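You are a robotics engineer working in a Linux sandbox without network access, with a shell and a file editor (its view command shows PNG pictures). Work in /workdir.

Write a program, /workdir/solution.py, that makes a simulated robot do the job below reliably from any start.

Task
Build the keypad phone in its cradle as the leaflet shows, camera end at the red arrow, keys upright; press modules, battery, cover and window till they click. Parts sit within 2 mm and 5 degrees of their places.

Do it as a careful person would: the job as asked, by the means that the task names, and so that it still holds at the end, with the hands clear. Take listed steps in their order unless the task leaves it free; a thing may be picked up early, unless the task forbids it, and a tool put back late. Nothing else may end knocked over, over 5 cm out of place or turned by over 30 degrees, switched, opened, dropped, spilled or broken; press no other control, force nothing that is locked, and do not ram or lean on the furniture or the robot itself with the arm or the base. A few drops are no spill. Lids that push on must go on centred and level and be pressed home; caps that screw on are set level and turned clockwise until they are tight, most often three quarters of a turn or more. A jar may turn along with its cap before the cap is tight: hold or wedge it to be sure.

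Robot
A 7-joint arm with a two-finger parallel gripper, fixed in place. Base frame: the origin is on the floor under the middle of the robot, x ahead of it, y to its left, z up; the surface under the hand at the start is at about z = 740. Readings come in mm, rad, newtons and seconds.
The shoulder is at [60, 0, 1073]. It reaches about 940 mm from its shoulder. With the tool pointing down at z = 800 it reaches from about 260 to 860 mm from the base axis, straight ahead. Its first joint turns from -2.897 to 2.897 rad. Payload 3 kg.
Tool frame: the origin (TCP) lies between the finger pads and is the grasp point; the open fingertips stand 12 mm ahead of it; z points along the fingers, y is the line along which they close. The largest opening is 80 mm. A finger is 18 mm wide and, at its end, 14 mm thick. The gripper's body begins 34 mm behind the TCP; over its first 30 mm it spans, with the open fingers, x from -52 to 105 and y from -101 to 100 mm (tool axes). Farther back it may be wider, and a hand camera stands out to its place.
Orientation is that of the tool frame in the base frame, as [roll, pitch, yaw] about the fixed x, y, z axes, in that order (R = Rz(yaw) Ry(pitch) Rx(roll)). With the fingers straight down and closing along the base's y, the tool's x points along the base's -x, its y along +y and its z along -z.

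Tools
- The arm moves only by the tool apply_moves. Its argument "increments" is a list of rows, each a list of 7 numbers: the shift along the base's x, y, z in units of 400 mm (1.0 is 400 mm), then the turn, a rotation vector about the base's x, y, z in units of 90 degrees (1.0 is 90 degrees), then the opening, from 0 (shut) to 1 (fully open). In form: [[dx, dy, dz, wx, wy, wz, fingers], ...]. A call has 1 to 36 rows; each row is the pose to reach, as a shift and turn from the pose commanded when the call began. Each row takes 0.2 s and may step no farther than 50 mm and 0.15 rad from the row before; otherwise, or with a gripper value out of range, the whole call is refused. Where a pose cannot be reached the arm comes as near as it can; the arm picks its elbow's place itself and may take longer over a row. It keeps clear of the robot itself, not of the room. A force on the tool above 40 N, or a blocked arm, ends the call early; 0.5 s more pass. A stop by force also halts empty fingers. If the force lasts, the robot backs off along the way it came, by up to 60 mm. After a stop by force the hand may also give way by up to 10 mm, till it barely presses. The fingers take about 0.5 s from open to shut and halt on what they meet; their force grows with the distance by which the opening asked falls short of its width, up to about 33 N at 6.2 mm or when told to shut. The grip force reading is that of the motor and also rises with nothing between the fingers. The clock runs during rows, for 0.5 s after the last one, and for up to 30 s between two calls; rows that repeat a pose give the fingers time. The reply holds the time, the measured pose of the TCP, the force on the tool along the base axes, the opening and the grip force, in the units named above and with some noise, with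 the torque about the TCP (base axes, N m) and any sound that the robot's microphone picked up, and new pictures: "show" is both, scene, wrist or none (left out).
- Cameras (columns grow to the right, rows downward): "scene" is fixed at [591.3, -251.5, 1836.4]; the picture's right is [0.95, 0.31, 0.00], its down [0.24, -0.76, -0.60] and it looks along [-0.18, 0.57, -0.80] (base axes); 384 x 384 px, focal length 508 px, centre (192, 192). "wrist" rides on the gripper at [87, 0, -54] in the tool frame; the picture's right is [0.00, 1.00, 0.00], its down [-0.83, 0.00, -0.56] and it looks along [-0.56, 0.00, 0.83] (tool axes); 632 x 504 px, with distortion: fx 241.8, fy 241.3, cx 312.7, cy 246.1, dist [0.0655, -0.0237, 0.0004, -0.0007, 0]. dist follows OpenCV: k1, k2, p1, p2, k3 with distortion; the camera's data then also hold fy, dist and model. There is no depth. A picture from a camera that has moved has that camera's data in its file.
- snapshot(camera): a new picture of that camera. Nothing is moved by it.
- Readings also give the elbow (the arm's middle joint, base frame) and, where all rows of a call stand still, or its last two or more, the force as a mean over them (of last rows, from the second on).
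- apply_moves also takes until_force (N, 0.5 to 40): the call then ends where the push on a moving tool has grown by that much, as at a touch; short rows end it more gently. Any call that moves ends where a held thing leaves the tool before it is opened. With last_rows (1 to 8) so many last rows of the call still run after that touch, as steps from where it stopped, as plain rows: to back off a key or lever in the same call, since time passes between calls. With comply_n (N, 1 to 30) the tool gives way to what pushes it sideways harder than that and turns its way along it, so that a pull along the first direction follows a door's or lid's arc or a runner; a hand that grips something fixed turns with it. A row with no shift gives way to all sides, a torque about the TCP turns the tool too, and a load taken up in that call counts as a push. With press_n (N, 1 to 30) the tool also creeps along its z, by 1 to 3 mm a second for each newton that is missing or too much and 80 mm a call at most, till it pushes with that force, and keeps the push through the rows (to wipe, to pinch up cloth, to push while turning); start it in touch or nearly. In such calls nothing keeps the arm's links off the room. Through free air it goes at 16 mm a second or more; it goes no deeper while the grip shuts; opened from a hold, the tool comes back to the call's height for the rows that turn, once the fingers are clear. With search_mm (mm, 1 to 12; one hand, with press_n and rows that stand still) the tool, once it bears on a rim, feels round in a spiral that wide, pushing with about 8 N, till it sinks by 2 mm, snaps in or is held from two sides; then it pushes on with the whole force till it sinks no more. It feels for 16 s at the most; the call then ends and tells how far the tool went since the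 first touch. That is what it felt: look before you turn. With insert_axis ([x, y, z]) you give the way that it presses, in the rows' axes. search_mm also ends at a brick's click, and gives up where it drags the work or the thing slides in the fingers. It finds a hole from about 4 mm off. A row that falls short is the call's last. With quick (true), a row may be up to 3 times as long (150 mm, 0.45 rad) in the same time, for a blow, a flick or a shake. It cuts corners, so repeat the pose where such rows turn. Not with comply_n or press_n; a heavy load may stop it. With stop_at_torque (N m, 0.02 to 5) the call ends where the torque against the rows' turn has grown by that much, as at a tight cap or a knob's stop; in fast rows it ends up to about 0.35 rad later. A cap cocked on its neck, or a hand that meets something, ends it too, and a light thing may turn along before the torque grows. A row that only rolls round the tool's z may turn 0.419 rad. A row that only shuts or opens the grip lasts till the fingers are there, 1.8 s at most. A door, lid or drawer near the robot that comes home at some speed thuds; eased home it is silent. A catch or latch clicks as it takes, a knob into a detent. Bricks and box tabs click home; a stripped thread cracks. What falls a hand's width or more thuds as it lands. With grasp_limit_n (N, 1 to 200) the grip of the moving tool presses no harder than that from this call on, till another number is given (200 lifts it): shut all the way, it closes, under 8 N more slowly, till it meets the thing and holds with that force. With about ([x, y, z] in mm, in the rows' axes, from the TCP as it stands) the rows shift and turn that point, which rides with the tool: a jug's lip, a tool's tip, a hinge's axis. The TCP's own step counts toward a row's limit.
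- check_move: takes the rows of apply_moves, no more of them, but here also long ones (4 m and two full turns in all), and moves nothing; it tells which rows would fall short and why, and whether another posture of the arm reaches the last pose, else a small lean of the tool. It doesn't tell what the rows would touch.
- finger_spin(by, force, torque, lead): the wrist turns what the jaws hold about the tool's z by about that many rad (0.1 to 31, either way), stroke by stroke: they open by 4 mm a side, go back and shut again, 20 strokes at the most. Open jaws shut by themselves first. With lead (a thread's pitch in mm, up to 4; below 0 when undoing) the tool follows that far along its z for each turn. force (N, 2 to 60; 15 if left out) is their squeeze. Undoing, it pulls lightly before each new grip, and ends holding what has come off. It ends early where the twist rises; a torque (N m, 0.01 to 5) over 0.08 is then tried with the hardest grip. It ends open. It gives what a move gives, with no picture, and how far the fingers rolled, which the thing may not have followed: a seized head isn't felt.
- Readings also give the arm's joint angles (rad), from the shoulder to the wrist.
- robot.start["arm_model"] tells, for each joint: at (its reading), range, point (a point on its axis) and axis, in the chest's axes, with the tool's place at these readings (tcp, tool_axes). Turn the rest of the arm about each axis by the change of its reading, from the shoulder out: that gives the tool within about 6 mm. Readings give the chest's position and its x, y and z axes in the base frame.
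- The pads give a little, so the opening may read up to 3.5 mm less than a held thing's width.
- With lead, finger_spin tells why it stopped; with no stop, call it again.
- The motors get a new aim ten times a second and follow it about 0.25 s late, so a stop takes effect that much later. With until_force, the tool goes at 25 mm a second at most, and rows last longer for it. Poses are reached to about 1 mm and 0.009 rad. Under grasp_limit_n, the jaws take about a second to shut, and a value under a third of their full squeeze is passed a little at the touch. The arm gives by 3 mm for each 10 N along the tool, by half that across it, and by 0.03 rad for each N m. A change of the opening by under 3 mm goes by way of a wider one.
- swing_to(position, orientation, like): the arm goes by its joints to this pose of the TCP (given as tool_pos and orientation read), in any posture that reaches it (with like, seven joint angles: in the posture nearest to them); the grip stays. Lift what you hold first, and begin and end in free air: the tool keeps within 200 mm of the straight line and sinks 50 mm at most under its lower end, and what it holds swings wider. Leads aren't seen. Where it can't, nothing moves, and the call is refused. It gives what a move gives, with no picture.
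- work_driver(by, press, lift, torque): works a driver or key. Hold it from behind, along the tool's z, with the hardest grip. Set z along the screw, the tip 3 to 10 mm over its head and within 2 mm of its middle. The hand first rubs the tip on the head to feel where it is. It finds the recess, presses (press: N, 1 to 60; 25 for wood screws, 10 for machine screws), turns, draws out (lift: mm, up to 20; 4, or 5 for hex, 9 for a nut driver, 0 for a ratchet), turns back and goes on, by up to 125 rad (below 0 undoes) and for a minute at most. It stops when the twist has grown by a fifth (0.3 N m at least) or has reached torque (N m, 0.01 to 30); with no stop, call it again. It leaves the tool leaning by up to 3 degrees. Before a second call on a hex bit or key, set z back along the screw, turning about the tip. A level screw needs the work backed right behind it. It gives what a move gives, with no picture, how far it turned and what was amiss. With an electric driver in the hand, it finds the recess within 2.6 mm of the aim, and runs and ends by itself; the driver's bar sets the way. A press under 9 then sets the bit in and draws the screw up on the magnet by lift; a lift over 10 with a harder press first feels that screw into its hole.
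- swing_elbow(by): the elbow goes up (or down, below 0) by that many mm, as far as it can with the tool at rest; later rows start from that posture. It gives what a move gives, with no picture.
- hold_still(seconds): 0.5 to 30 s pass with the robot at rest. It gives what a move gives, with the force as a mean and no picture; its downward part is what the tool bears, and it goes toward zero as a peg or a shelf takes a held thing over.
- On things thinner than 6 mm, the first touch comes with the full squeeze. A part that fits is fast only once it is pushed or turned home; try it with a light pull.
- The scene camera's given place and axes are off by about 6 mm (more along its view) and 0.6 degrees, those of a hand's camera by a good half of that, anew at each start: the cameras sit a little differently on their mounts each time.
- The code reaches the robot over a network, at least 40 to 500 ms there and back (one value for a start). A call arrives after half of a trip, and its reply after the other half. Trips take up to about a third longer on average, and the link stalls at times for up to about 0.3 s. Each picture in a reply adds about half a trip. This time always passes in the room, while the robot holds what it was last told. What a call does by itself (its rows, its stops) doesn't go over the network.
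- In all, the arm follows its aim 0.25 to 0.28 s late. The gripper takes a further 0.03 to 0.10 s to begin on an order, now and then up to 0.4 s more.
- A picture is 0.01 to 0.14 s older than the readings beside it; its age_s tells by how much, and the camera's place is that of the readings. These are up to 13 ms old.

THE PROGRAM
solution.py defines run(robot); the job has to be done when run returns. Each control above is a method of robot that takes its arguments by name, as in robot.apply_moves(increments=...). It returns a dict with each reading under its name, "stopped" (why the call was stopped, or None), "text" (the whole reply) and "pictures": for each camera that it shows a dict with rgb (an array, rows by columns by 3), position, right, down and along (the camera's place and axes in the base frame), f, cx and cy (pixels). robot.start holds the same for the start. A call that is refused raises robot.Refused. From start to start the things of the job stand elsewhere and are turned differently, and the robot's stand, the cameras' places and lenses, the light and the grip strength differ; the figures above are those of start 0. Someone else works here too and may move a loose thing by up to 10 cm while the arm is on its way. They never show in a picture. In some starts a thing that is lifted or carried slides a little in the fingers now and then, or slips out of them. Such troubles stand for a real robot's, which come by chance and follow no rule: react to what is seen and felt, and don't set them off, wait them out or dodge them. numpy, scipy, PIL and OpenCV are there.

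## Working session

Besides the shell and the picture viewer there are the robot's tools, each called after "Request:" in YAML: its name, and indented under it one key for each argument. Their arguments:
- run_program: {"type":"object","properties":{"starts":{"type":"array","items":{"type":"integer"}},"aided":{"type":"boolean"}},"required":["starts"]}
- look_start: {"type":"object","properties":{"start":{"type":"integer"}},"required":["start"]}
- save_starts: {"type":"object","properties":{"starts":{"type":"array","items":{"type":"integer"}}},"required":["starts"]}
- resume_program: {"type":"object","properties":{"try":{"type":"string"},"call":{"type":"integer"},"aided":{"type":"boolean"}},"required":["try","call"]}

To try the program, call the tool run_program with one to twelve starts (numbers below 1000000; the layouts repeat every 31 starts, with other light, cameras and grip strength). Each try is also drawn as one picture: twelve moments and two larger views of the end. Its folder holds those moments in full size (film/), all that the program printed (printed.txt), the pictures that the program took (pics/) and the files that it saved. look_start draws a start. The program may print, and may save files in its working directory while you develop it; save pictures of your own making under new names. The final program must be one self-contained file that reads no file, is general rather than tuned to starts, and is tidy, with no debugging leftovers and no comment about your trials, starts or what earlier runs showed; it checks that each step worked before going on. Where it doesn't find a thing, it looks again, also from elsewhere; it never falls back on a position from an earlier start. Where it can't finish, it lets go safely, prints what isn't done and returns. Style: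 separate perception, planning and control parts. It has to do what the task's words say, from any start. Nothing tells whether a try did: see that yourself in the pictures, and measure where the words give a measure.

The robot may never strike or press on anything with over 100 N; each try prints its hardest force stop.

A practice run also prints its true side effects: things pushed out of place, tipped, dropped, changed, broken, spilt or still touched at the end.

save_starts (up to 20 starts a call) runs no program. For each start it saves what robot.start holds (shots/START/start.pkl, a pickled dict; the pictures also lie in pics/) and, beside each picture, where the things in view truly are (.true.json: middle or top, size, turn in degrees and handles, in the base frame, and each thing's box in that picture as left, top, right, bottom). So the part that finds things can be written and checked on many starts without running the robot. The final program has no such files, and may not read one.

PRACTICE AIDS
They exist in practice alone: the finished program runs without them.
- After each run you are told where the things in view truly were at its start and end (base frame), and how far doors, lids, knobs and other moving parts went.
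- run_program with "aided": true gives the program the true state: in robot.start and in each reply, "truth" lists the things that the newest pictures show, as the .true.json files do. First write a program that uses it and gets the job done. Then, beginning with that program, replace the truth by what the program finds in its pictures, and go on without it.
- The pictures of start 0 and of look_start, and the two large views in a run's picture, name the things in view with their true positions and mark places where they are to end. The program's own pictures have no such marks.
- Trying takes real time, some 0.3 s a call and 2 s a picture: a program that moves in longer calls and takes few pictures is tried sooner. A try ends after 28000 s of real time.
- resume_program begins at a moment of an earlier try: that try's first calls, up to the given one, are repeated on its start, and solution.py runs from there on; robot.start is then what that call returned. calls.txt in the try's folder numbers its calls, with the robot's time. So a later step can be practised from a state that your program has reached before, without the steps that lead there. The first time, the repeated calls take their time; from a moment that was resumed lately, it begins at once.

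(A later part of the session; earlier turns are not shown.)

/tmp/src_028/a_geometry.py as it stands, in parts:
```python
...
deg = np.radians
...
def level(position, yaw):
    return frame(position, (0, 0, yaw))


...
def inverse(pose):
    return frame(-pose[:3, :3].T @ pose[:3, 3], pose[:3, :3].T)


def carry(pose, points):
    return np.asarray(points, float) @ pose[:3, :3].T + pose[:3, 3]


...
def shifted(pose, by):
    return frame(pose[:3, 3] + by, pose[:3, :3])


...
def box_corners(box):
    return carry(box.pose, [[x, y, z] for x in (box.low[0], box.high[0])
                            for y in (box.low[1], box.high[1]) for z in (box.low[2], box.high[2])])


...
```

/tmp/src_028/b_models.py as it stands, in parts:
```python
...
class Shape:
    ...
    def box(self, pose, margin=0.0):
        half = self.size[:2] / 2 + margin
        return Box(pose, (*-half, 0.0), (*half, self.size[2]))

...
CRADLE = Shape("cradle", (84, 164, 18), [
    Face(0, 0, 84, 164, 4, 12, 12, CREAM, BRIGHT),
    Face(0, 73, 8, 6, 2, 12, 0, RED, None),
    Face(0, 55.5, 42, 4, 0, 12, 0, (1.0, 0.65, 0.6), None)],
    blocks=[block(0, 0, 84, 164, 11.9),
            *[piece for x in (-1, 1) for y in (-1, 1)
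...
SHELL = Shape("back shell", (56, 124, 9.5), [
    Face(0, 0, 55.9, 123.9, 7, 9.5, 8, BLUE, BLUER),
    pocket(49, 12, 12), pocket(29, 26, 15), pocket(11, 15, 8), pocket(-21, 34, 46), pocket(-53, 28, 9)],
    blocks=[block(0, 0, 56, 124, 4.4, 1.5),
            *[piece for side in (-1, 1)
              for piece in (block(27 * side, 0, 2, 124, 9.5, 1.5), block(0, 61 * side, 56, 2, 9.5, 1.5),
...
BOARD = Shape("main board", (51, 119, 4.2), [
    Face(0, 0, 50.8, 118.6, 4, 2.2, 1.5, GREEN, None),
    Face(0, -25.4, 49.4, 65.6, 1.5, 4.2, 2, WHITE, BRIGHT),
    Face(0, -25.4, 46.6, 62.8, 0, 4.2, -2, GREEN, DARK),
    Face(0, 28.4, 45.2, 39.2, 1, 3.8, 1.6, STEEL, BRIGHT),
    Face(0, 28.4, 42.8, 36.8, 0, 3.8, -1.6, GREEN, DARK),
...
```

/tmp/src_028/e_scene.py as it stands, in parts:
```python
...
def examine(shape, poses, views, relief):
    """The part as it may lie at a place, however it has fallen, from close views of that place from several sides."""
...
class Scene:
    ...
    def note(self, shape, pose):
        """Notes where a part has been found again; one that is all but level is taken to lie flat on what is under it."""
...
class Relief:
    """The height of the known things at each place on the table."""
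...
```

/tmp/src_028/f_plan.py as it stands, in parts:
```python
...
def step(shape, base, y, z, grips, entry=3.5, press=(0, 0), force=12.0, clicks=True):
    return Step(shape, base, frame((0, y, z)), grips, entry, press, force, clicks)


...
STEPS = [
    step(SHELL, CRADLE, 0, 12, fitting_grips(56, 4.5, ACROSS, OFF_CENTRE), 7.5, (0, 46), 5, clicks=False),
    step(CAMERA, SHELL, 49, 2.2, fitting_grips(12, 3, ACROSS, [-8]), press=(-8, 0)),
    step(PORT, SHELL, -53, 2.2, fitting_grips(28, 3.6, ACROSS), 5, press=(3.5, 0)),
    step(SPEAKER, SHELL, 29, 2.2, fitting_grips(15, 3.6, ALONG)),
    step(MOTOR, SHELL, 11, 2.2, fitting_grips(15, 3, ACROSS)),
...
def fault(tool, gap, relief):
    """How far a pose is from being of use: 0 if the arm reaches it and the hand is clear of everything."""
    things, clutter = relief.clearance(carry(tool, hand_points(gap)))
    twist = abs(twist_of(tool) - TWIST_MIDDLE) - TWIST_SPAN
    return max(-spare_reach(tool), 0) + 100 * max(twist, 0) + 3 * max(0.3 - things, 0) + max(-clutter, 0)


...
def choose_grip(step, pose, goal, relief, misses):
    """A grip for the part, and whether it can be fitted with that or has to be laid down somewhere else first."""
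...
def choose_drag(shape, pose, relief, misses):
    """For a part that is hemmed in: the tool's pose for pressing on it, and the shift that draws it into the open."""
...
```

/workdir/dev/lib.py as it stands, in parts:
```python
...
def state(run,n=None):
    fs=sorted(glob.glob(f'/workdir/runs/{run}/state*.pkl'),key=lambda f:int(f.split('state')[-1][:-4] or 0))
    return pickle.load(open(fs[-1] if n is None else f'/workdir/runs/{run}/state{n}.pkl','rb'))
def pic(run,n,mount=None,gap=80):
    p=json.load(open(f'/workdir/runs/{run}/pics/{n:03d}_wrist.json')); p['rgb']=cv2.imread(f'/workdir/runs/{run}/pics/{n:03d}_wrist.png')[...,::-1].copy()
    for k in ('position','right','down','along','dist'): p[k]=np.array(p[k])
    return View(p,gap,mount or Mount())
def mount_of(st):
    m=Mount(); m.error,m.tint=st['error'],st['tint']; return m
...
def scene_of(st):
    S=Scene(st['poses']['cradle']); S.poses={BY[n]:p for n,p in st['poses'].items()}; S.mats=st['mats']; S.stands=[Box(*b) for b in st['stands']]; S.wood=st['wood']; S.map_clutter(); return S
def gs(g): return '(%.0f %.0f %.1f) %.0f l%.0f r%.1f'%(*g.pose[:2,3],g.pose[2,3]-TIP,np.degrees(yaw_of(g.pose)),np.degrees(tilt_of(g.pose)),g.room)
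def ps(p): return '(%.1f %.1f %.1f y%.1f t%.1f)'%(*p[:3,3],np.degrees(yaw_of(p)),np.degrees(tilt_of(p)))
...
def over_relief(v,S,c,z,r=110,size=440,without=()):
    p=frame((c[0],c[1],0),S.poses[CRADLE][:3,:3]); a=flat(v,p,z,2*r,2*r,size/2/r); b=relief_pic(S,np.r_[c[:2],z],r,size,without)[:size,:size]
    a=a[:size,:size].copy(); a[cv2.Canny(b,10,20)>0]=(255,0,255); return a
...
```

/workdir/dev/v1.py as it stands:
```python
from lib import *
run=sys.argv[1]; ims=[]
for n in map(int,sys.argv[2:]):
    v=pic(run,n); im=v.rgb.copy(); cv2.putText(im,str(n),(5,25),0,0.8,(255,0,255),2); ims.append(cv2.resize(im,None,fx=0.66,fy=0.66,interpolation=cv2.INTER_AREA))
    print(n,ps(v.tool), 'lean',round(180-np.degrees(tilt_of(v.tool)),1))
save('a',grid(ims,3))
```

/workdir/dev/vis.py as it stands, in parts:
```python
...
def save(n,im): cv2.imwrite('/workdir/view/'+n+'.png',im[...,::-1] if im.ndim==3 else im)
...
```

View /workdir/view/a.png

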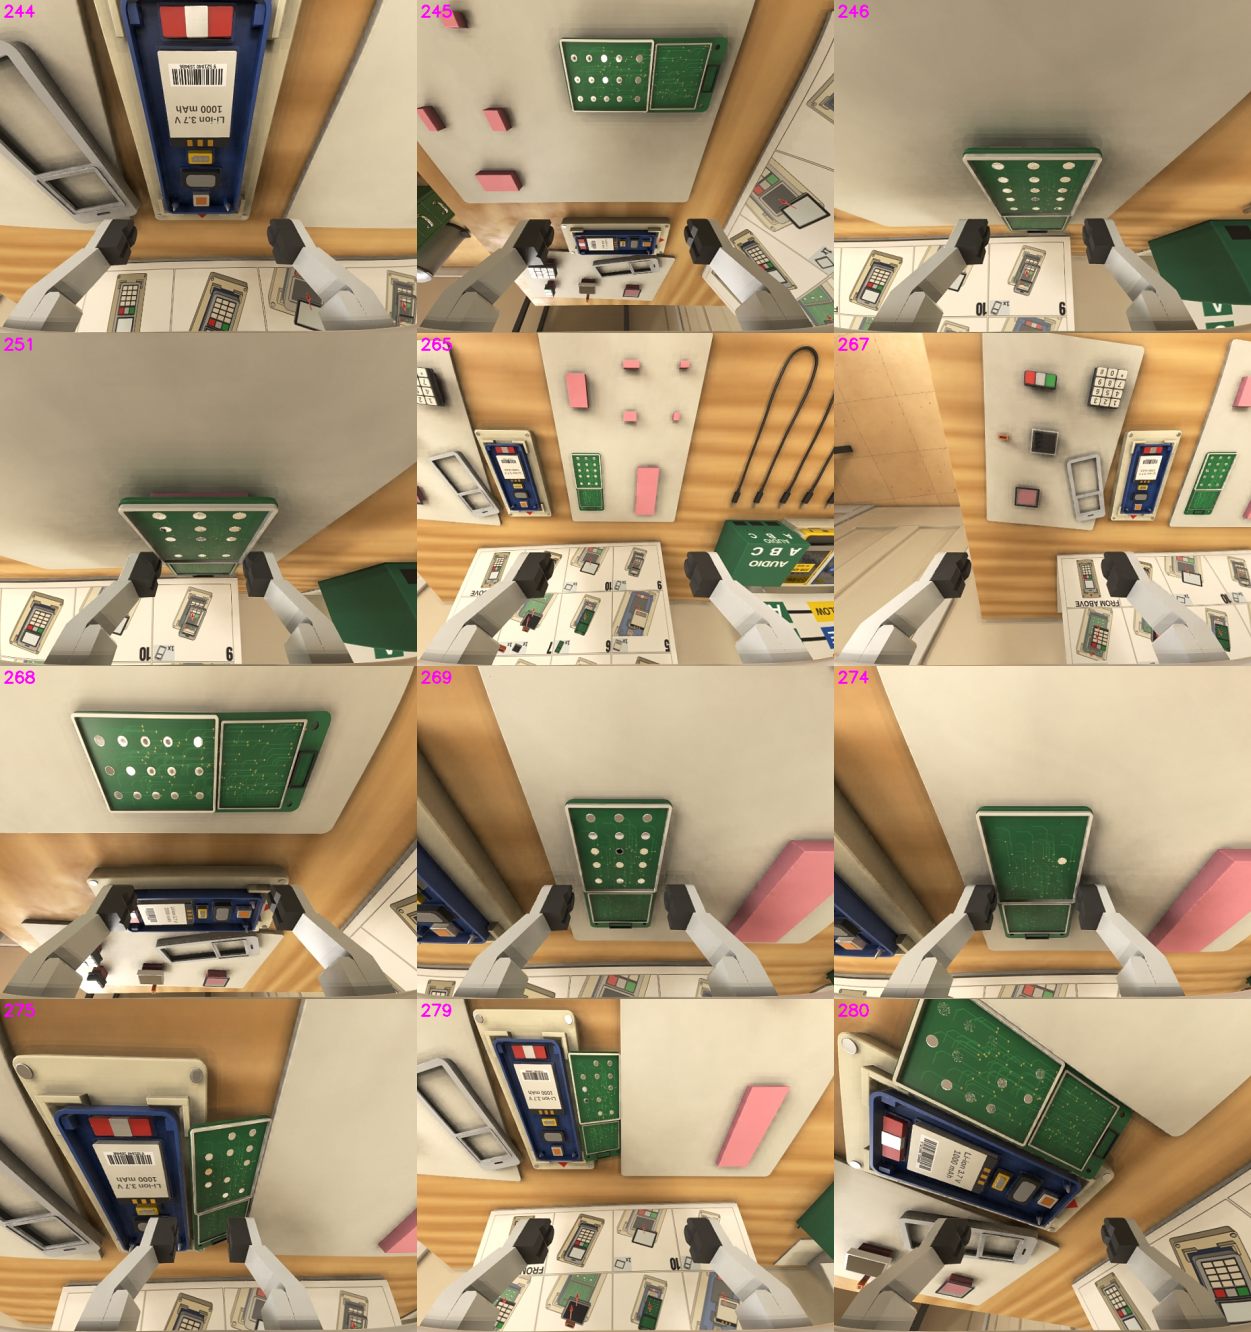

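```bash
cd /workdir/dev; export OMP_NUM_THREADS=1 OPENBLAS_NUM_THREADS=1; python v1.py 029_start73 281 282 283 289 290 291 292 293 299 300 301 303
```

```text
281 (489.9 637.6 797.7 y161.0 t180.0) lean 0.0
282 (489.0 636.7 798.9 y-79.2 t179.8) lean 0.2
283 (489.5 636.9 798.8 y41.0 t179.8) lean 0.2
289 (468.9 685.5 886.8 y-135.1 t179.5) lean 0.5
290 (550.4 622.3 796.4 y164.9 t179.9) lean 0.1
291 (488.5 640.4 798.9 y161.0 t179.9) lean 0.1
292 (490.0 637.2 797.5 y-78.8 t179.7) lean 0.3
293 (490.0 637.0 797.1 y41.1 t179.9) lean 0.1
299 (464.2 675.7 884.9 y-134.8 t177.0) lean 3.0
300 (544.8 621.2 795.3 y165.0 t179.8) lean 0.2
301 (487.3 635.1 798.2 y161.3 t179.9) lean 0.1
303 (487.6 636.2 798.4 y-79.1 t179.9) lean 0.1
```

View /workdir/view/a.png

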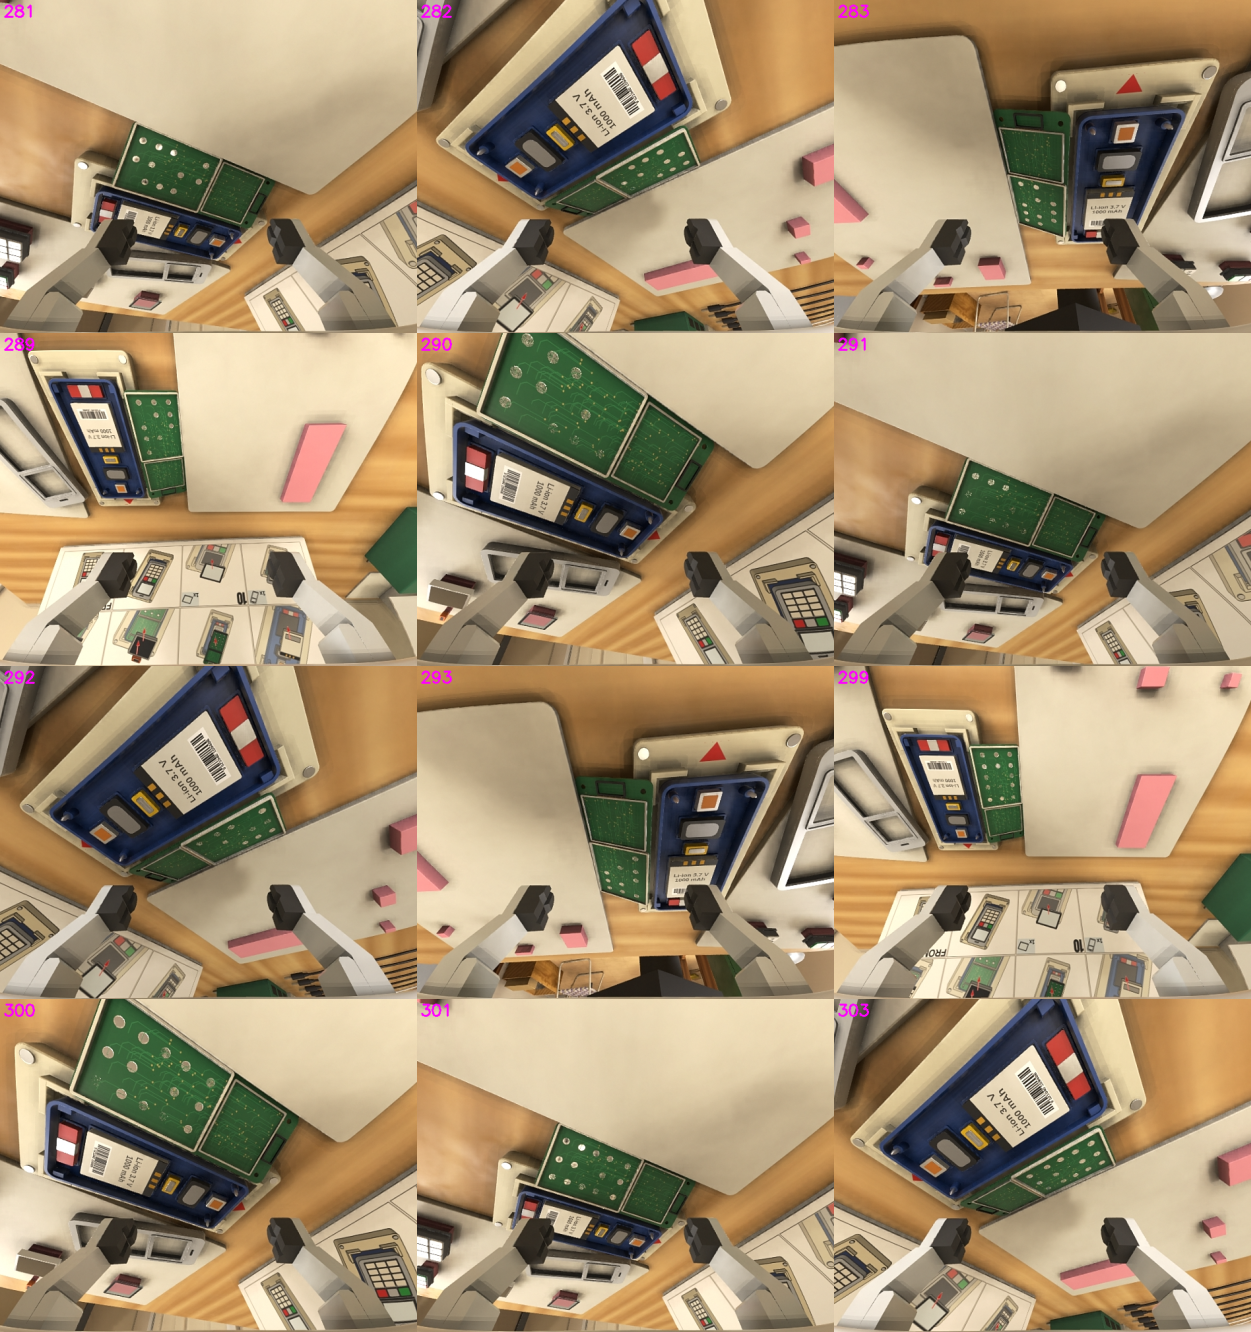

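```bash
cd /workdir/dev; export OMP_NUM_THREADS=1 OPENBLAS_NUM_THREADS=1; python v1.py 029_start73 309 313 322 332 343 354 366 377 387 398 410 420
```

```text
309 (367.2 700.8 968.2 y-135.0 t174.2) lean 5.8
313 (548.1 622.0 794.3 y165.0 t179.8) lean 0.2
322 (428.0 708.5 888.4 y-134.8 t179.8) lean 0.2
332 (416.7 690.3 886.1 y-135.1 t176.8) lean 3.2
343 (484.4 676.9 887.4 y-135.1 t179.7) lean 0.3
354 (367.8 700.5 967.7 y-134.7 t174.5) lean 5.5
366 (475.0 664.9 887.3 y-134.9 t180.0) lean 0.0
377 (498.9 668.4 886.7 y-134.8 t179.9) lean 0.1
387 (466.0 687.8 886.8 y-135.0 t179.9) lean 0.1
398 (368.1 700.9 967.1 y-134.8 t174.2) lean 5.8
410 (457.7 615.1 875.1 y-135.0 t165.1) lean 14.9
420 (444.3 662.1 884.0 y-134.8 t174.2) lean 5.8
```

View /workdir/view/a.png

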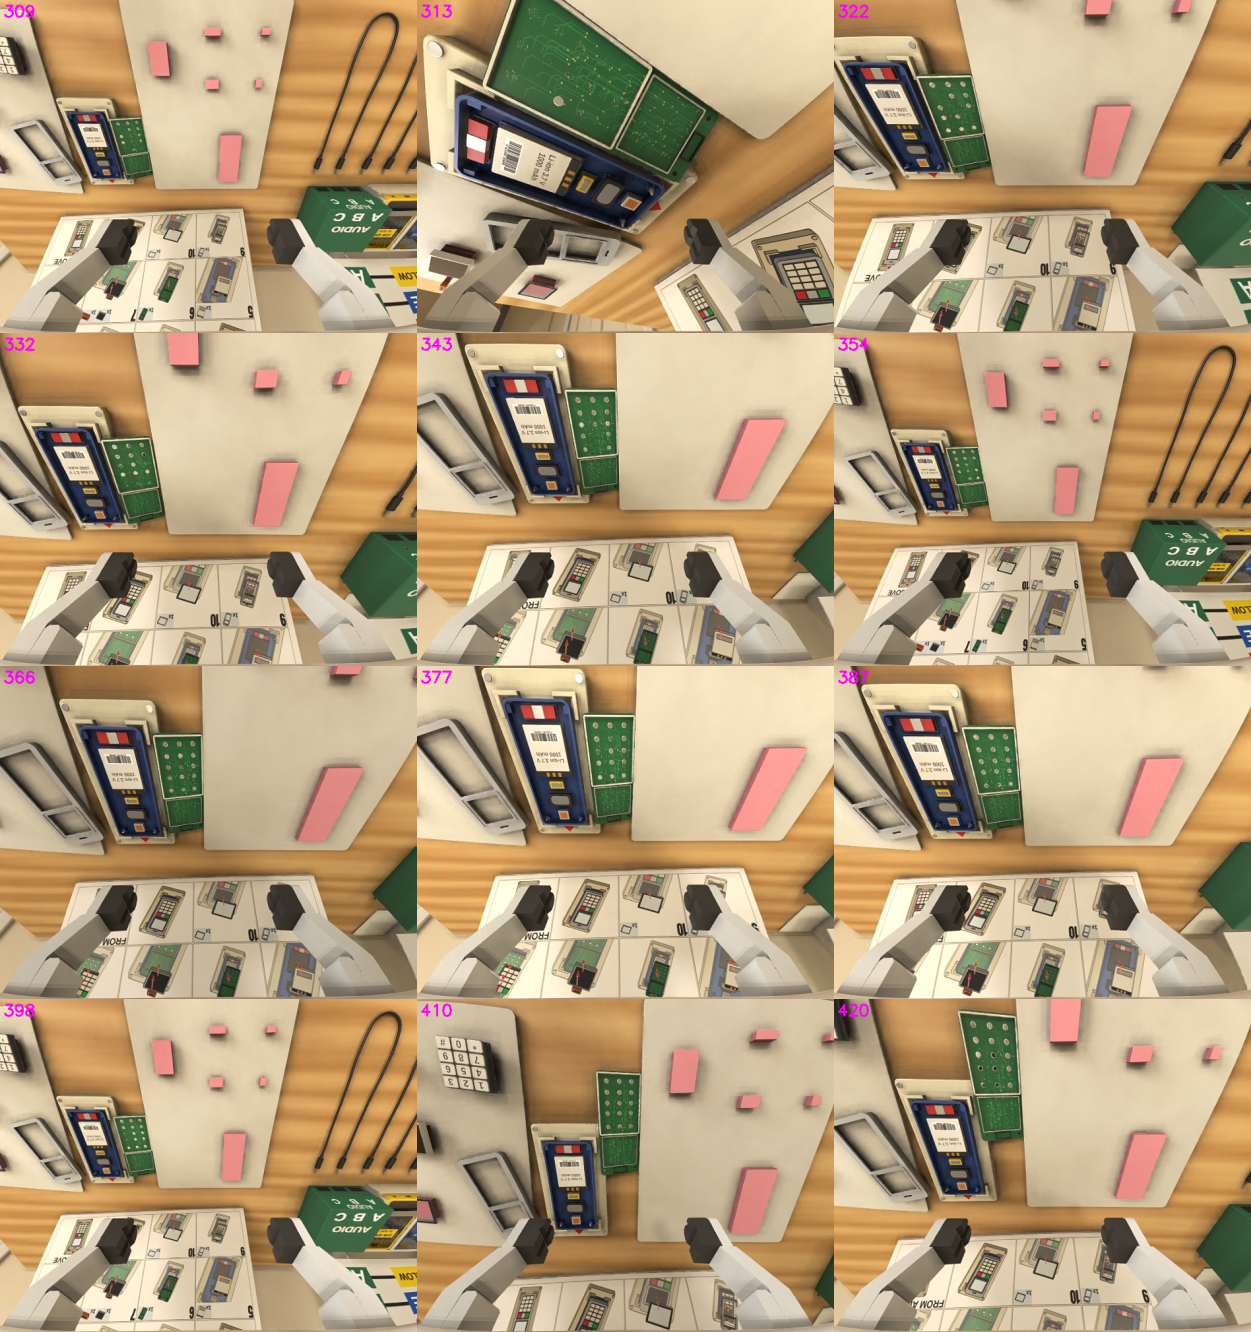

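```bash
cd /workdir; ls dev; cat dev/stress.py; ls runs/030_start73/*.pkl; cat dev/resume*.py 2>/dev/null; cat dev/ed.py
```

```text
ba.py
base.py
cradle10.pkl
debug.py
drops.py
e1.py
e2.py
e3.py
e4.py
e5.py
e6.py
e7.py
e8.py
ed.py
ex1.py
ex2.py
ex3.py
ex4.py
ex5.py
ex6.py
ex7.py
fits.pkl
lib.py
mech.py
new.py
part.sh
plot.py
stress.py
sum.py
summ.py
summ2.py
t1.py
t10.py
t11.py
t12.py
t13.py
t14.py
t15.py
t16.py
t17.py
t2.py
t20.py
t21.py
t22.py
t23.py
t24.py
t25.py
t26.py
t27.py
t28.py
t29.py
t3.py
t30.py
t31.py
t32.py
t33.py
t34.py
t35.py
t36.py
t37.py
t38.py
t39.py
t4.py
t40.py
t41.py
t42.py
t43.py
t44.py
t45.py
t46.py
t47.py
t48.py
t49.py
t5.py
t6.py
t7.py
t8.py
t9.py
trace.py
u1.py
u2.py
u3.py
u4.py
u5.py
u5.sh
u6.py
u7.py
u8.py
v1.py
vis.py

# development only: makes the first carry of a part end with an opened hand, to exercise the recovery
def _run(r):
    rng=np.random.default_rng(int(r.start['pictures']['scene']['rgb'].sum()))
    A=Assembler(r); arm=A.arm; dropped=set(); move=Arm.move; bring=Assembler.bring
    chosen={s.shape for s in STEPS if rng.random()<DROP_RATE}
    def bad_bring(s,target,look=False):
        sh=s.hold.shape
        if look and sh in chosen and sh not in dropped:
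            dropped.add(sh); travel=Assembler.travel
            def bad_travel(s,target,opening=None,look=False):
                Assembler.travel=travel; hold=s.hold
                points=np.vstack([hand_points(round(arm.gap)),grid_points(hold.pose,*(sh.size[:2]/2+4),.25).reshape(-1,3)])
                poses=route(arm.aim,target,points,6,Relief(s.scene,[sh]))
                rows=interpolate([arm.aim,poses[0],poses[0],*poses[3:-1:3],poses[-1],poses[-1],target],25,.13)[:33]
                k=rng.integers(3,max(len(rows)-1,4)); rows=rows[:k+3]; inc=arm.rows_to(rows); arm.opening=arm.gap+8
                for row in inc[k:]: row[6]=min(arm.opening/80,1)
                arm.read(r.apply_moves(increments=inc)); arm.aim=arm.tool; say('0/0 STRESS',sh.name,k,len(rows)); return False
            Assembler.travel=bad_travel
        return bring(s,target,look)
    Assembler.bring=bad_bring
    cg=choose_grip; sd=setting_down; tumble={s.shape for s in STEPS if s.shape.small and rng.random()<TUMBLE_RATE}; chosen-=tumble; now=[]
    def bad_grip(st,pose,goal,relief,misses):
        if st.shape not in tumble: return cg(st,pose,goal,relief,misses)
        tumble.discard(st.shape); now.append(1); say('0/0 STRESS tumble',st.shape.name)
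        G=[Grip(fingertips_at(0,0,1,y,deg(-20)),st.shape.size[0],3,0) for y in (ACROSS,ACROSS+np.pi)]
        return min(G,key=lambda g:grip_cost(g,pose,relief,[])),False
    def bad_setting(shape,held,gap):
        if not now or not A.hold: return sd(shape,held,gap)
        now.clear(); tool=downward((0,0,0),0,deg(70)); return raised(inverse(level((0,0,carry(tool,hand_points(gap))[:,2].min()),yaw_of(tool@held)))@tool,25)
    globals().update(choose_grip=bad_grip,setting_down=bad_setting)
    lp=Assembler.likely_places
    def near_only(s,st,last):
        global SURVEY,FARTHER
        keep_=SURVEY,FARTHER; SURVEY,FARTHER=[],[]
        g=lp(s,st,last); first=next(g,None); SURVEY,FARTHER=keep_
        if first is not None: yield first
        yield from g
        t=SPY.T.get([k for k,x in NAMES.items() if x is st.shape][0])
        if t:
            say('0/0 NOTFOUND',st.shape.name,tr(st.shape)); yield [level((*t['centre'][:2],s.scene.table+9),deg(t['yaw']))]
    Assembler.likely_places=near_only
    att=Assembler.attempt
    def capped(s,st):
        ok=att(s,st)
        if st.shape not in s.done and (not ok or s.attempts[st.shape]>=8):
            say('0/0 attempt',st.shape.name,'False t=%d'%arm.reply['time_s'])
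            if not st.shape.small: return False
            s.done.add(st.shape); s.unheard+=1; s.misses=[]; st.shape.lost=True
            t=SPY.T[[k for k,x in NAMES.items() if x is st.shape][0]]; p=level((*t['centre'][:2],t['foot_top_z'][1]-5),deg(t['yaw']))
            if covers(CRADLE,s.scene.poses[CRADLE],p[:3,3]): return False
            s.scene.stands.append(st.shape.box(p)); STEPS.remove(st); s.done.remove(st.shape); s.unheard-=1; s.scene.poses.pop(st.shape,None)
        return True
    Assembler.attempt=capped
    left=A.build(); A.withdraw(); print('Not done: '+', '.join(left) if left else 'The phone is assembled.')
runs/030_start73/state101.pkl
runs/030_start73/state12.pkl
runs/030_start73/state132.pkl
runs/030_start73/state163.pkl
runs/030_start73/state193.pkl
runs/030_start73/state248.pkl
runs/030_start73/state273.pkl
runs/030_start73/state297.pkl
runs/030_start73/state342.pkl
runs/030_start73/state366.pkl
runs/030_start73/state415.pkl
runs/030_start73/state45.pkl
runs/030_start73/state450.pkl
runs/030_start73/state64.pkl
def sub(f,a,b):
    f='/workdir/'+f; s=open(f).read(); assert s.count(a)==1,(f,a,s.count(a)); open(f,'w').write(s.replace(a,b))
def between(f,a,b,new):
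    f='/workdir/'+f; s=open(f).read(); i=s.index(a); j=s.index(b,i+1) if b else len(s); open(f,'w').write(s[:i]+new+s[j:])
```

```bash
cd /workdir; grep -h -A1 "choose_drag" runs/02[2-8]_*/log.txt | grep -c choose_drag; for f in runs/02[4-8]_*/log.txt; do grep -H -B3 -A8 "choose_drag" $f | grep -E "choose_drag|examine| drag " | sed 's/runs.//; s/.log.txt//' | cut -c1-210; done
```

```text
25
025_start7-246/130 examine loudspeaker (354.3 205.9 749.2 y36.0 t0.0) 4v -> (369.5 195.9 756.2 y142.0 t47.5) m0.25 r0.22 T[428.0, 510.0] y-2.0 t180 z[740.0, 745.0]
025_start7:246/130 choose_drag (428.9 508.7 745.6 y-1.7 t172.1) (428.9 509.0 758.1 y45.0 t180.0) [-70.73 -70.69   0.  ]
025_start7-250/130 drag True tool (358.2 436.8 775.6 y45.0 t179.8)
025_start7-255/135 examine loudspeaker (361.9 444.2 749.2 y0.0 t0.0) 4v -> (362.0 442.5 745.5 y-2.4 t173.8) m0.00 r0.74 T[361.0, 444.0] y-3.0 t180 z[740.0, 745.0]
025_start7-465/203 examine earpiece (633.2 401.0 749.2 y45.0 t0.0) 4v -> (633.4 401.2 745.4 y54.2 t1.4) m0.78 r0.85 T[633.0, 402.0] y54.0 t0 z[745.0, 750.0]
025_start7:465/203 choose_drag (633.4 401.2 745.2 y-125.8 t0.0) (633.4 401.2 762.7 y135.0 t180.0) [ -6.48 -24.15   0.  ]
025_start7-470/203 drag True tool (627.4 377.3 780.5 y134.9 t179.6)
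025_start7-475/208 examine earpiece (630.7 385.8 749.2 y45.0 t0.0) 4v -> (629.7 385.5 746.0 y53.9 t1.4) m0.92 r0.92 T[629.0, 386.0] y54.0 t0 z[745.0, 750.0]
025_start7-491/220 examine earpiece (629.8 385.5 749.2 y45.0 t0.0) 4v -> (630.0 385.3 745.6 y54.1 t4.5) m0.81 r0.86 T[629.0, 386.0] y54.0 t0 z[745.0, 750.0]
025_start7:491/220 choose_drag (630.0 385.3 745.2 y-125.9 t0.0) (624.3 379.7 762.7 y45.0 t180.0) [ -6.48 -24.15   0.  ]
025_start7-495/220 drag True tool (618.5 354.5 780.7 y45.2 t179.9)
025_start7-500/225 examine earpiece (623.5 373.7 749.2 y112.5 t0.0) 4v -> (628.3 374.6 759.2 y21.5 t150.3) m0.00 r0.41 T[624.0, 373.0] y66.0 t90 z[745.0, 761.0]
025_start7-504/229 examine earpiece (532.2 413.7 749.2 y45.0 t0.0) 4v -> (523.8 410.0 739.2 y47.9 t8.0) m0.39 r0.43 T[624.0, 373.0] y66.0 t90 z[745.0, 761.0]
025_start7-508/233 examine earpiece (576.0 459.9 749.2 y45.0 t0.0) 4v -> (572.3 462.8 740.4 y47.0 t4.9) m0.44 r0.46 T[624.0, 373.0] y66.0 t90 z[745.0, 761.0]
025_start7-513/238 examine earpiece (563.5 447.4 749.2 y45.0 t0.0) 4v -> (560.8 451.2 740.4 y46.5 t6.3) m0.44 r0.46 T[624.0, 373.0] y66.0 t90 z[745.0, 761.0]
025_start7-518/243 examine earpiece (217.8 528.1 749.2 y135.0 t0.0) 4v -> (219.3 525.7 748.2 y130.1 t1.7) m0.53 r0.45 T[624.0, 373.0] y66.0 t90 z[745.0, 761.0]
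025_start8-270/110 examine charging port (379.6 520.7 748.8 y126.0 t0.0) 4v -> (380.3 520.9 754.0 y-44.7 t3.4) m0.59 r0.66 T[379.0, 521.0] y-45.0 t180 z[754.0, 759.0]
025_start8:270/110 choose_drag (380.3 520.9 754.0 y-44.7 t0.0) (388.8 529.4 771.5 y135.0 t180.0) [ 8.49 -8.48  0.  ]
025_start8-275/110 drag True tool (397.7 519.7 788.9 y135.1 t179.9)
025_start8-280/115 examine charging port (380.4 521.3 754.0 y144.0 t0.0) 4v -> (380.7 520.7 754.2 y-45.0 t2.9) m0.66 r0.70 T[380.0, 521.0] y-45.0 t180 z[754.0, 759.0]
025_start8:280/115 choose_drag (380.7 520.7 754.2 y-45.0 t0.0) (394.8 523.5 771.7 y-45.0 t180.0) [-70.76  70.66   0.  ]
025_start8-284/115 drag True tool (379.2 543.6 790.1 y-45.1 t178.5)
025_start8-520/246 examine vibration motor (595.5 306.2 748.8 y45.0 t0.0) 4v -> (607.7 316.8 748.6 y46.4 t22.7) m0.25 r0.22 T[259.0, 609.0] y43.0 t180 z[745.0, 750.0]
025_start8:522/248 choose_drag (258.9 609.4 749.9 y42.3 t172.5) (259.2 609.6 762.4 y45.0 t180.0) [8.48 8.49 0.  ]
025_start8-527/248 drag True tool (266.6 618.7 780.8 y45.2 t179.9)
025_start8-532/253 examine vibration motor (259.9 610.4 748.8 y45.0 t0.0) 4v -> (259.4 609.9 750.0 y43.0 t171.9) m0.00 r0.69 T[259.0, 610.0] y43.0 t180 z[745.0, 750.0]
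025_start8-536/257 examine vibration motor (278.6 547.9 748.8 y135.0 t0.0) 4v -> (278.5 553.6 757.8 y135.3 t7.7) m0.42 r0.40 T[259.0, 610.0] y43.0 t180 z[745.0, 750.0]
025_start8-543/264 examine vibration motor (390.1 339.6 748.8 y135.0 t0.0) 4v -> (391.6 326.9 773.4 y135.3 t80.7) m0.19 r0.06 T[259.0, 610.0] y43.0 t180 z[745.0, 750.0]
025_start8-549/269 examine vibration motor (427.0 632.9 748.8 y45.0 t0.0) 4v -> (423.3 632.7 749.6 y46.5 t1.0) m0.36 r0.31 T[259.0, 610.0] y43.0 t180 z[745.0, 750.0]
025_start8-553/273 examine vibration motor (434.5 640.4 748.8 y45.0 t0.0) 4v -> (425.7 634.0 754.7 y45.0 t74.9) m0.33 r0.21 T[259.0, 610.0] y43.0 t180 z[745.0, 750.0]
025_start8-666/368 examine vibration motor (519.2 406.2 748.8 y45.0 t0.0) 4v -> (519.7 406.6 746.8 y44.8 t0.4) m0.41 r0.19 T[266.0, 616.0] y42.0 t180 z[745.0, 750.0]
025_start8:668/370 choose_drag (266.2 615.9 750.1 y41.7 t173.9) (266.4 616.1 762.6 y45.0 t180.0) [17.67 17.69  0.  ]
025_start8-673/370 drag True tool (284.6 634.2 777.7 y44.9 t179.9)
025_start9-407/162 examine main board (402.9 653.6 749.0 y-45.0 t0.0) 4v -> (403.0 653.4 743.8 y-43.5 t7.8) m0.81 r0.81 T[404.0, 653.0] y-44.0 t8 z[740.0, 751.0]
025_start9:407/162 choose_drag (403.0 653.4 743.8 y-43.5 t7.8) (403.3 653.2 761.8 y45.0 t180.0) [35.36 35.36  0.  ]
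025_start9-411/162 drag True tool (438.1 688.6 776.2 y45.0 t180.0)
025_start9-416/167 examine main board (421.7 668.7 749.0 y-45.0 t0.0) 4v -> (421.1 668.8 743.4 y-42.8 t7.5) m0.85 r0.85 T[422.0, 669.0] y-43.0 t7 z[740.0, 750.0]
025_start9:416/167 choose_drag (421.1 668.8 743.4 y-42.8 t7.5) (427.0 663.0 761.3 y-45.0 t180.0) [24.15  6.47  0.  ]
025_start9-420/167 drag True tool (451.3 670.2 776.8 y-45.0 t179.9)
025_start9-425/172 examine main board (428.6 668.6 749.0 y-45.0 t0.0) 4v -> (427.3 669.9 743.4 y-41.5 t6.4) m0.95 r0.95 T[428.0, 670.0] y-42.0 t6 z[740.0, 750.0]
025_start9:425/172 choose_drag (427.3 669.9 743.4 y-41.5 t6.4) (419.5 669.7 760.8 y180.0 t180.0) [11.59 -3.11  0.  ]
025_start9-430/172 drag True tool (431.5 666.1 778.8 y180.0 t179.9)
025_start9-435/177 examine main board (428.9 666.8 749.0 y-45.0 t0.0) 4v -> (429.1 670.0 743.1 y-42.7 t6.6) m0.94 r0.94 T[430.0, 670.0] y-43.0 t6 z[740.0, 749.0]
025_start9:435/177 choose_drag (429.1 670.0 743.1 y-42.7 t6.6) (421.3 669.8 760.6 y180.0 t180.0) [17.68 17.68  0.  ]
025_start9-440/177 drag True tool (439.0 686.2 779.9 y-179.9 t179.7)
025_start9-445/182 examine main board (436.8 674.3 749.0 y-45.0 t0.0) 4v -> (436.0 675.1 743.1 y-44.0 t6.3) m0.84 r0.84 T[437.0, 675.0] y-44.0 t6 z[740.0, 749.0]
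026_start65-236/69 examine main board (367.1 732.8 749.1 y-33.8 t0.0) 4v -> (368.4 732.0 751.9 y-37.7 t15.0) m0.83 r0.83 T[368.0, 731.0] y-38.0 t15 z[745.0, 762.0]
026_start65:236/69 choose_drag (368.4 732.0 751.9 y-37.7 t15.0) (368.8 731.7 768.6 y45.1 t180.0) [ 35.39 -35.32   0.  ]
026_start65-240/69 drag True tool (403.7 695.5 779.2 y45.2 t179.9)
026_start65-245/74 examine main board (377.1 726.7 749.1 y-33.8 t0.0) 4v -> (377.1 724.8 749.8 y-37.2 t11.1) m0.70 r0.70 T[377.0, 724.0] y-37.0 t11 z[745.0, 759.0]
026_start65-272/90 examine main board (377.2 724.6 749.1 y-33.8 t0.0) 4v -> (377.3 724.6 750.2 y-37.4 t11.3) m0.77 r0.77 T[377.0, 724.0] y-37.0 t11 z[745.0, 758.0]
026_start65:272/90 choose_drag (377.3 724.6 750.2 y-37.4 t11.3) (377.7 724.3 766.8 y45.1 t180.0) [ 12.99 -48.28   0.  ]
026_start65-276/90 drag True tool (391.0 677.0 778.5 y45.0 t179.8)
026_start65-281/95 examine main board (380.3 706.3 749.1 y-33.8 t0.0) 4v -> (382.7 708.7 745.2 y-38.4 t0.1) m0.82 r0.82 T[382.0, 708.0] y-38.0 t0 z[745.0, 749.0]
027_start10-303/150 examine loudspeaker (346.0 535.4 749.2 y54.0 t0.0) 4v -> (346.0 535.2 745.4 y44.4 t0.1) m0.93 r0.82 T[345.0, 536.0] y44.0 t0 z[745.0, 750.0]
027_start10:303/150 choose_drag (346.0 535.2 745.2 y44.4 t0.0) (346.0 535.2 762.7 y45.0 t180.0) [21.2  21.23  0.  ]
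027_start10-307/150 drag True tool (367.9 557.0 781.2 y45.1 t179.8)
027_start10-312/155 examine loudspeaker (353.4 543.9 749.2 y54.0 t0.0) 4v -> (353.4 543.2 745.6 y45.1 t0.7) m0.92 r0.84 T[353.0, 544.0] y45.0 t0 z[745.0, 750.0]
027_start10-547/239 examine camera (534.9 577.7 749.2 y135.0 t0.0) 1v -> (534.4 593.3 754.9 y-26.3 t100.7) m0.00 r0.91 T[335.0, 543.0] y-134.0 t0 z[745.0, 750.0]
027_start10:547/239 choose_drag None
027_start10-547/239 drag False tool (492.1 621.1 864.2 y-44.8 t179.8)
027_start10-555/244 examine camera (559.4 625.8 749.2 y22.5 t0.0) 1v -> (554.9 656.4 752.0 y126.6 t120.4) m0.00 r0.96 T[335.0, 543.0] y-134.0 t0 z[745.0, 750.0]
027_start10:555/244 choose_drag None
027_start10-555/244 drag False tool (602.9 582.2 940.4 y135.1 t179.8)
027_start10-563/247 examine camera (508.6 716.4 749.2 y112.5 t0.0) 1v -> (519.1 715.8 753.3 y-27.4 t93.3) m0.00 r0.64 T[335.0, 543.0] y-134.0 t0 z[745.0, 750.0]
027_start10-564/248 examine camera (573.6 626.4 749.2 y22.5 t0.0) 1v -> (559.4 622.6 754.1 y2.0 t95.7) m0.00 r0.85 T[335.0, 543.0] y-134.0 t0 z[745.0, 750.0]
027_start10:564/248 choose_drag None
027_start10-564/248 drag False tool (612.4 576.9 939.9 y135.1 t179.8)
027_start10-571/251 examine camera (511.9 721.4 749.2 y112.5 t0.0) 1v -> (512.8 734.6 759.9 y-42.0 t93.1) m0.00 r0.72 T[335.0, 543.0] y-134.0 t0 z[745.0, 750.0]
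027_start10:571/251 choose_drag None
027_start10-571/251 drag False tool (533.2 645.3 925.9 y135.4 t179.7)
027_start11:280/96 choose_drag (334.3 616.3 749.6 y45.8 t88.9) (332.5 618.0 766.1 y-45.1 t180.0) [10.62 10.59  0.  ]
027_start11-284/96 drag True tool (343.8 627.9 783.8 y-45.0 t179.7)
027_start11-289/101 examine vibration motor (333.7 618.1 749.3 y45.0 t0.0) 4v -> (335.3 617.6 749.5 y45.7 t89.1) m0.00 r0.66 T[333.0, 619.0] y46.0 t90 z[745.0, 753.0]
027_start11-293/105 examine vibration motor (356.9 598.3 752.1 y133.3 t28.0) 4v -> (356.6 601.5 755.7 y147.4 t41.2) m0.00 r0.28 T[333.0, 619.0] y46.0 t90 z[745.0, 753.0]
027_start12:210/114 choose_drag (495.0 496.9 760.6 y146.6 t176.0) (495.0 497.1 773.1 y45.0 t180.0) [21.21 21.22  0.  ]
027_start12-214/114 drag True tool (516.7 518.8 789.3 y44.9 t179.9)
027_start12-219/119 examine charging port (516.5 518.4 754.4 y144.0 t0.0) 4v -> (516.2 517.8 760.1 y146.4 t171.5) m0.00 r0.66 T[517.0, 518.0] y-33.0 t180 z[754.0, 759.0]
027_start12-223/123 examine charging port (582.5 573.1 749.2 y0.0 t0.0) 4v -> (571.8 581.9 740.5 y100.5 t50.2) m0.00 r0.00 T[517.0, 518.0] y-33.0 t180 z[754.0, 759.0]
027_start12-227/127 examine charging port (569.9 579.8 753.9 y93.0 t28.0) 4v -> (570.4 580.1 742.3 y101.8 t60.7) m0.00 r0.00 T[517.0, 518.0] y-33.0 t180 z[754.0, 759.0]
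027_start12:274/162 choose_drag (518.1 520.6 759.9 y145.6 t172.5) (518.2 520.9 772.4 y135.0 t180.0) [28.98  7.77  0.  ]
027_start12-278/162 drag True tool (547.3 528.5 788.7 y134.9 t180.0)
027_start12-283/167 examine charging port (522.7 517.1 754.4 y126.0 t0.0) 4v -> (522.6 517.1 760.3 y134.2 t174.9) m0.00 r0.67 T[523.0, 518.0] y-46.0 t180 z[754.0, 759.0]
027_start12-287/171 examine charging port (572.6 578.2 753.9 y75.6 t28.0) 4v -> (572.5 580.1 740.0 y96.3 t56.7) m0.00 r0.00 T[523.0, 518.0] y-46.0 t180 z[754.0, 759.0]
027_start12-291/175 examine charging port (509.0 520.9 754.4 y36.0 t0.0) 4v -> (522.5 517.1 759.9 y134.6 t176.9) m0.00 r0.64 T[523.0, 518.0] y-46.0 t180 z[754.0, 759.0]
027_start12-296/180 examine charging port (583.3 573.4 749.2 y0.0 t0.0) 4v -> (570.8 580.2 742.5 y98.9 t64.9) m0.00 r0.00 T[523.0, 518.0] y-46.0 t180 z[754.0, 759.0]
027_start14:74/45 choose_drag (563.4 470.2 753.1 y24.8 t120.2) (565.0 468.8 770.4 y135.0 t180.0) [-70.65 -70.77   0.  ]
027_start14-79/45 drag True tool (494.0 398.3 774.5 y134.9 t179.9)
027_start14-84/50 examine camera (550.2 452.0 749.2 y45.0 t0.0) 4v -> (550.7 456.1 753.8 y27.5 t108.2) m0.00 r0.69 T[489.0, 579.0] y-46.0 t0 z[745.0, 750.0]
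027_start14-88/54 examine camera (484.0 354.5 749.2 y135.0 t0.0) 4v -> (486.1 357.5 766.8 y140.6 t152.8) m0.00 r0.00 T[489.0, 579.0] y-46.0 t0 z[745.0, 750.0]
027_start14-92/58 examine camera (536.5 468.2 749.2 y45.0 t0.0) 4v -> (555.1 475.8 752.3 y34.6 t139.7) m0.00 r0.62 T[489.0, 579.0] y-46.0 t0 z[745.0, 750.0]
027_start14-97/63 examine camera (540.2 473.2 749.2 y45.0 t0.0) 4v -> (552.7 470.1 747.3 y38.8 t149.5) m0.00 r0.00 T[489.0, 579.0] y-46.0 t0 z[745.0, 750.0]
027_start14-134/95 examine camera (489.0 579.0 749.2 y-46.0 t0.0) 4v -> (485.5 589.3 744.3 y19.9 t95.9) m0.00 r0.00 T[489.0, 579.0] y-46.0 t0 z[745.0, 750.0]
027_start14:134/95 choose_drag (576.4 488.6 755.5 y54.4 t110.2) (578.0 486.9 773.1 y45.0 t180.0) [-28.97  -7.79   0.  ]
027_start14-138/95 drag True tool (548.6 479.3 783.9 y45.0 t179.8)
027_start14-143/100 examine camera (490.4 577.4 751.6 y41.4 t28.0) 4v -> (492.8 583.0 742.1 y40.8 t56.3) m0.00 r0.00 T[489.0, 579.0] y-46.0 t0 z[745.0, 750.0]
027_start14-147/104 examine camera (593.7 472.1 749.2 y135.0 t0.0) 4v -> (594.7 460.6 751.5 y-69.9 t116.4) m0.00 r0.72 T[489.0, 579.0] y-46.0 t0 z[745.0, 750.0]
027_start14:147/104 choose_drag (594.7 460.6 751.5 y-69.9 t116.4) (596.7 459.5 768.9 y45.0 t180.0) [10.6  10.62  0.  ]
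027_start14-151/104 drag True tool (606.8 469.9 785.9 y45.1 t179.9)
027_start14-159/111 examine camera (574.0 573.7 749.2 y0.0 t0.0) 4v -> (572.8 570.0 766.8 y-24.7 t90.3) m0.00 r0.50 T[489.0, 579.0] y-46.0 t0 z[745.0, 750.0]
027_start14-163/115 examine camera (566.5 484.9 749.2 y45.0 t0.0) 4v -> (561.0 484.3 754.8 y-111.0 t110.7) m0.00 r0.70 T[489.0, 579.0] y-46.0 t0 z[745.0, 750.0]
027_start14-167/119 examine camera (592.8 514.9 749.2 y135.0 t0.0) 4v -> (591.6 518.5 752.6 y85.0 t131.6) m0.00 r0.68 T[489.0, 579.0] y-46.0 t0 z[745.0, 750.0]
027_start14-172/124 examine camera (542.8 458.7 749.2 y45.0 t0.0) 4v -> (535.5 456.3 753.5 y56.4 t105.0) m0.00 r0.72 T[489.0, 579.0] y-46.0 t0 z[745.0, 750.0]
028_start17-156/57 examine charging port (238.2 518.2 749.1 y126.0 t0.0) 4v -> (238.3 518.1 740.4 y131.5 t6.0) m0.88 r0.88 T[238.0, 518.0] y-48.0 t0 z[740.0, 745.0]
028_start17:156/57 choose_drag (238.3 518.1 740.1 y-48.5 t0.0) (238.3 518.1 757.6 y44.9 t180.0) [ -7.79 -28.97   0.  ]
028_start17-160/57 drag True tool (231.3 489.2 774.5 y45.3 t179.8)
028_start17-168/64 examine charging port (230.5 490.4 749.1 y126.0 t0.0) 4v -> (229.0 499.9 819.1 y56.2 t40.4) m0.84 r0.84 T[194.0, 414.0] y9.0 t0 z[740.0, 745.0]
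```

```bash
cd /workdir/dev; export OMP_NUM_THREADS=1 OPENBLAS_NUM_THREADS=1; grep -n "attempt" ../runs/030_start73/log.txt | head -12; cat > v2.py <<'E'
from lib import *
st=state('030_start73',163); m=mount_of(st); S=scene_of(st); print([k.name for k in S.poses])
del S.poses[BOARD]
V=[pic('029_start73',n,m) for n in (280,281,282,283)]
b=examine(BOARD,[level((489,637,750),deg(-45))],V,Relief(S)); print(ps(b.pose),b.match)
S.note(BOARD,b.pose); R=Relief(S,[BOARD]); step=[s for s in STEPS if s.shape is BOARD][0]
pickle.dump(b.pose,open('/tmp/b73.pkl','wb'))
print(carry(inverse(S.poses[CRADLE]),box_corners(BOARD.box(b.pose))))
g,f=choose_grip(step,b.pose,S.poses[SHELL]@step.seat,R,[]); print(gs(g),f,fault(b.pose@g.pose,g.width+2*g.room,R))
misses=[]
for k in range(14):
    pad,sh=choose_drag(BOARD,b.pose,R,misses); misses.append(shifted(pad,sh)); print(ps(pad),sh@S.poses[CRADLE][:3,:3])
save('a',over_relief(pic('029_start73',279,m),S,b.pose[:3,3],745,r=200,size=700,without=[BOARD]))
E
python v2.py
```

```text
11:45/14 attempt back shell True t=95 cpu=12
22:64/20 attempt camera True t=132 cpu=12
36:101/28 attempt charging port True t=192 cpu=13
49:132/36 attempt loudspeaker True t=258 cpu=14
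63:163/44 attempt vibration motor True t=317 cpu=14
77:193/52 attempt battery True t=373 cpu=15
84:215/55 attempt again
93:248/63 attempt main board True t=471 cpu=18
104:273/69 attempt earpiece True t=520 cpu=18
115:297/75 attempt display True t=561 cpu=19
123:315/79 attempt again
133:342/87 attempt call keypad True t=652 cpu=20
['cradle', 'display', 'charging port', 'loudspeaker', 'main board', 'call keypad', 'screen window', 'front cover', 'battery', 'back shell', 'vibration motor', 'number keypad', 'camera', 'earpiece']
(488.1 636.4 749.1 y-45.1 t21.4) 0.8419497784342689
[[-79.13 -54.76  -0.18]
 [-80.66 -54.77   3.73]
 [-78.94  64.24   0.05]
 [-80.47  64.23   3.96]
 [-31.64 -54.88  18.41]
 [-33.17 -54.88  22.32]
 [-31.45  64.12  18.64]
 [-32.98  64.12  22.56]]
(0 -5 2.6) -90 l180 r1.5 False 28.022470221935944
(487.6 636.9 765.7 y45.0 t180.0) [-50.  -0.  -0.]
(487.6 636.9 765.7 y45.0 t180.0) [-43.3 -25.    0. ]
(487.6 628.9 765.7 y-90.0 t180.0) [-43.3  25.   -0. ]
(487.6 636.9 765.7 y45.0 t180.0) [-100.   -0.   -0.]
(487.6 636.9 765.7 y45.0 t180.0) [-86.6 -50.    0. ]
(487.6 636.9 765.7 y45.0 t180.0) [-30.  -0.  -0.]
(487.6 636.9 765.7 y45.0 t180.0) [-25.  -43.3   0. ]
(487.6 628.9 765.7 y-90.0 t180.0) [-25.98 -15.     0.  ]
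(496.1 628.5 765.7 y45.0 t180.0) [-25.98  15.    -0.  ]
(487.6 636.9 765.7 y45.0 t180.0) [-50.  -0.  -0.]
(487.6 636.9 765.7 y45.0 t180.0) [-43.3 -25.    0. ]
(490.4 622.8 765.7 y45.0 t180.0) [-15.  -0.  -0.]
(487.6 628.9 765.7 y-90.0 t180.0) [-43.3  25.   -0. ]
(490.4 622.8 765.7 y45.0 t180.0) [-15.   -25.98   0.  ]
```

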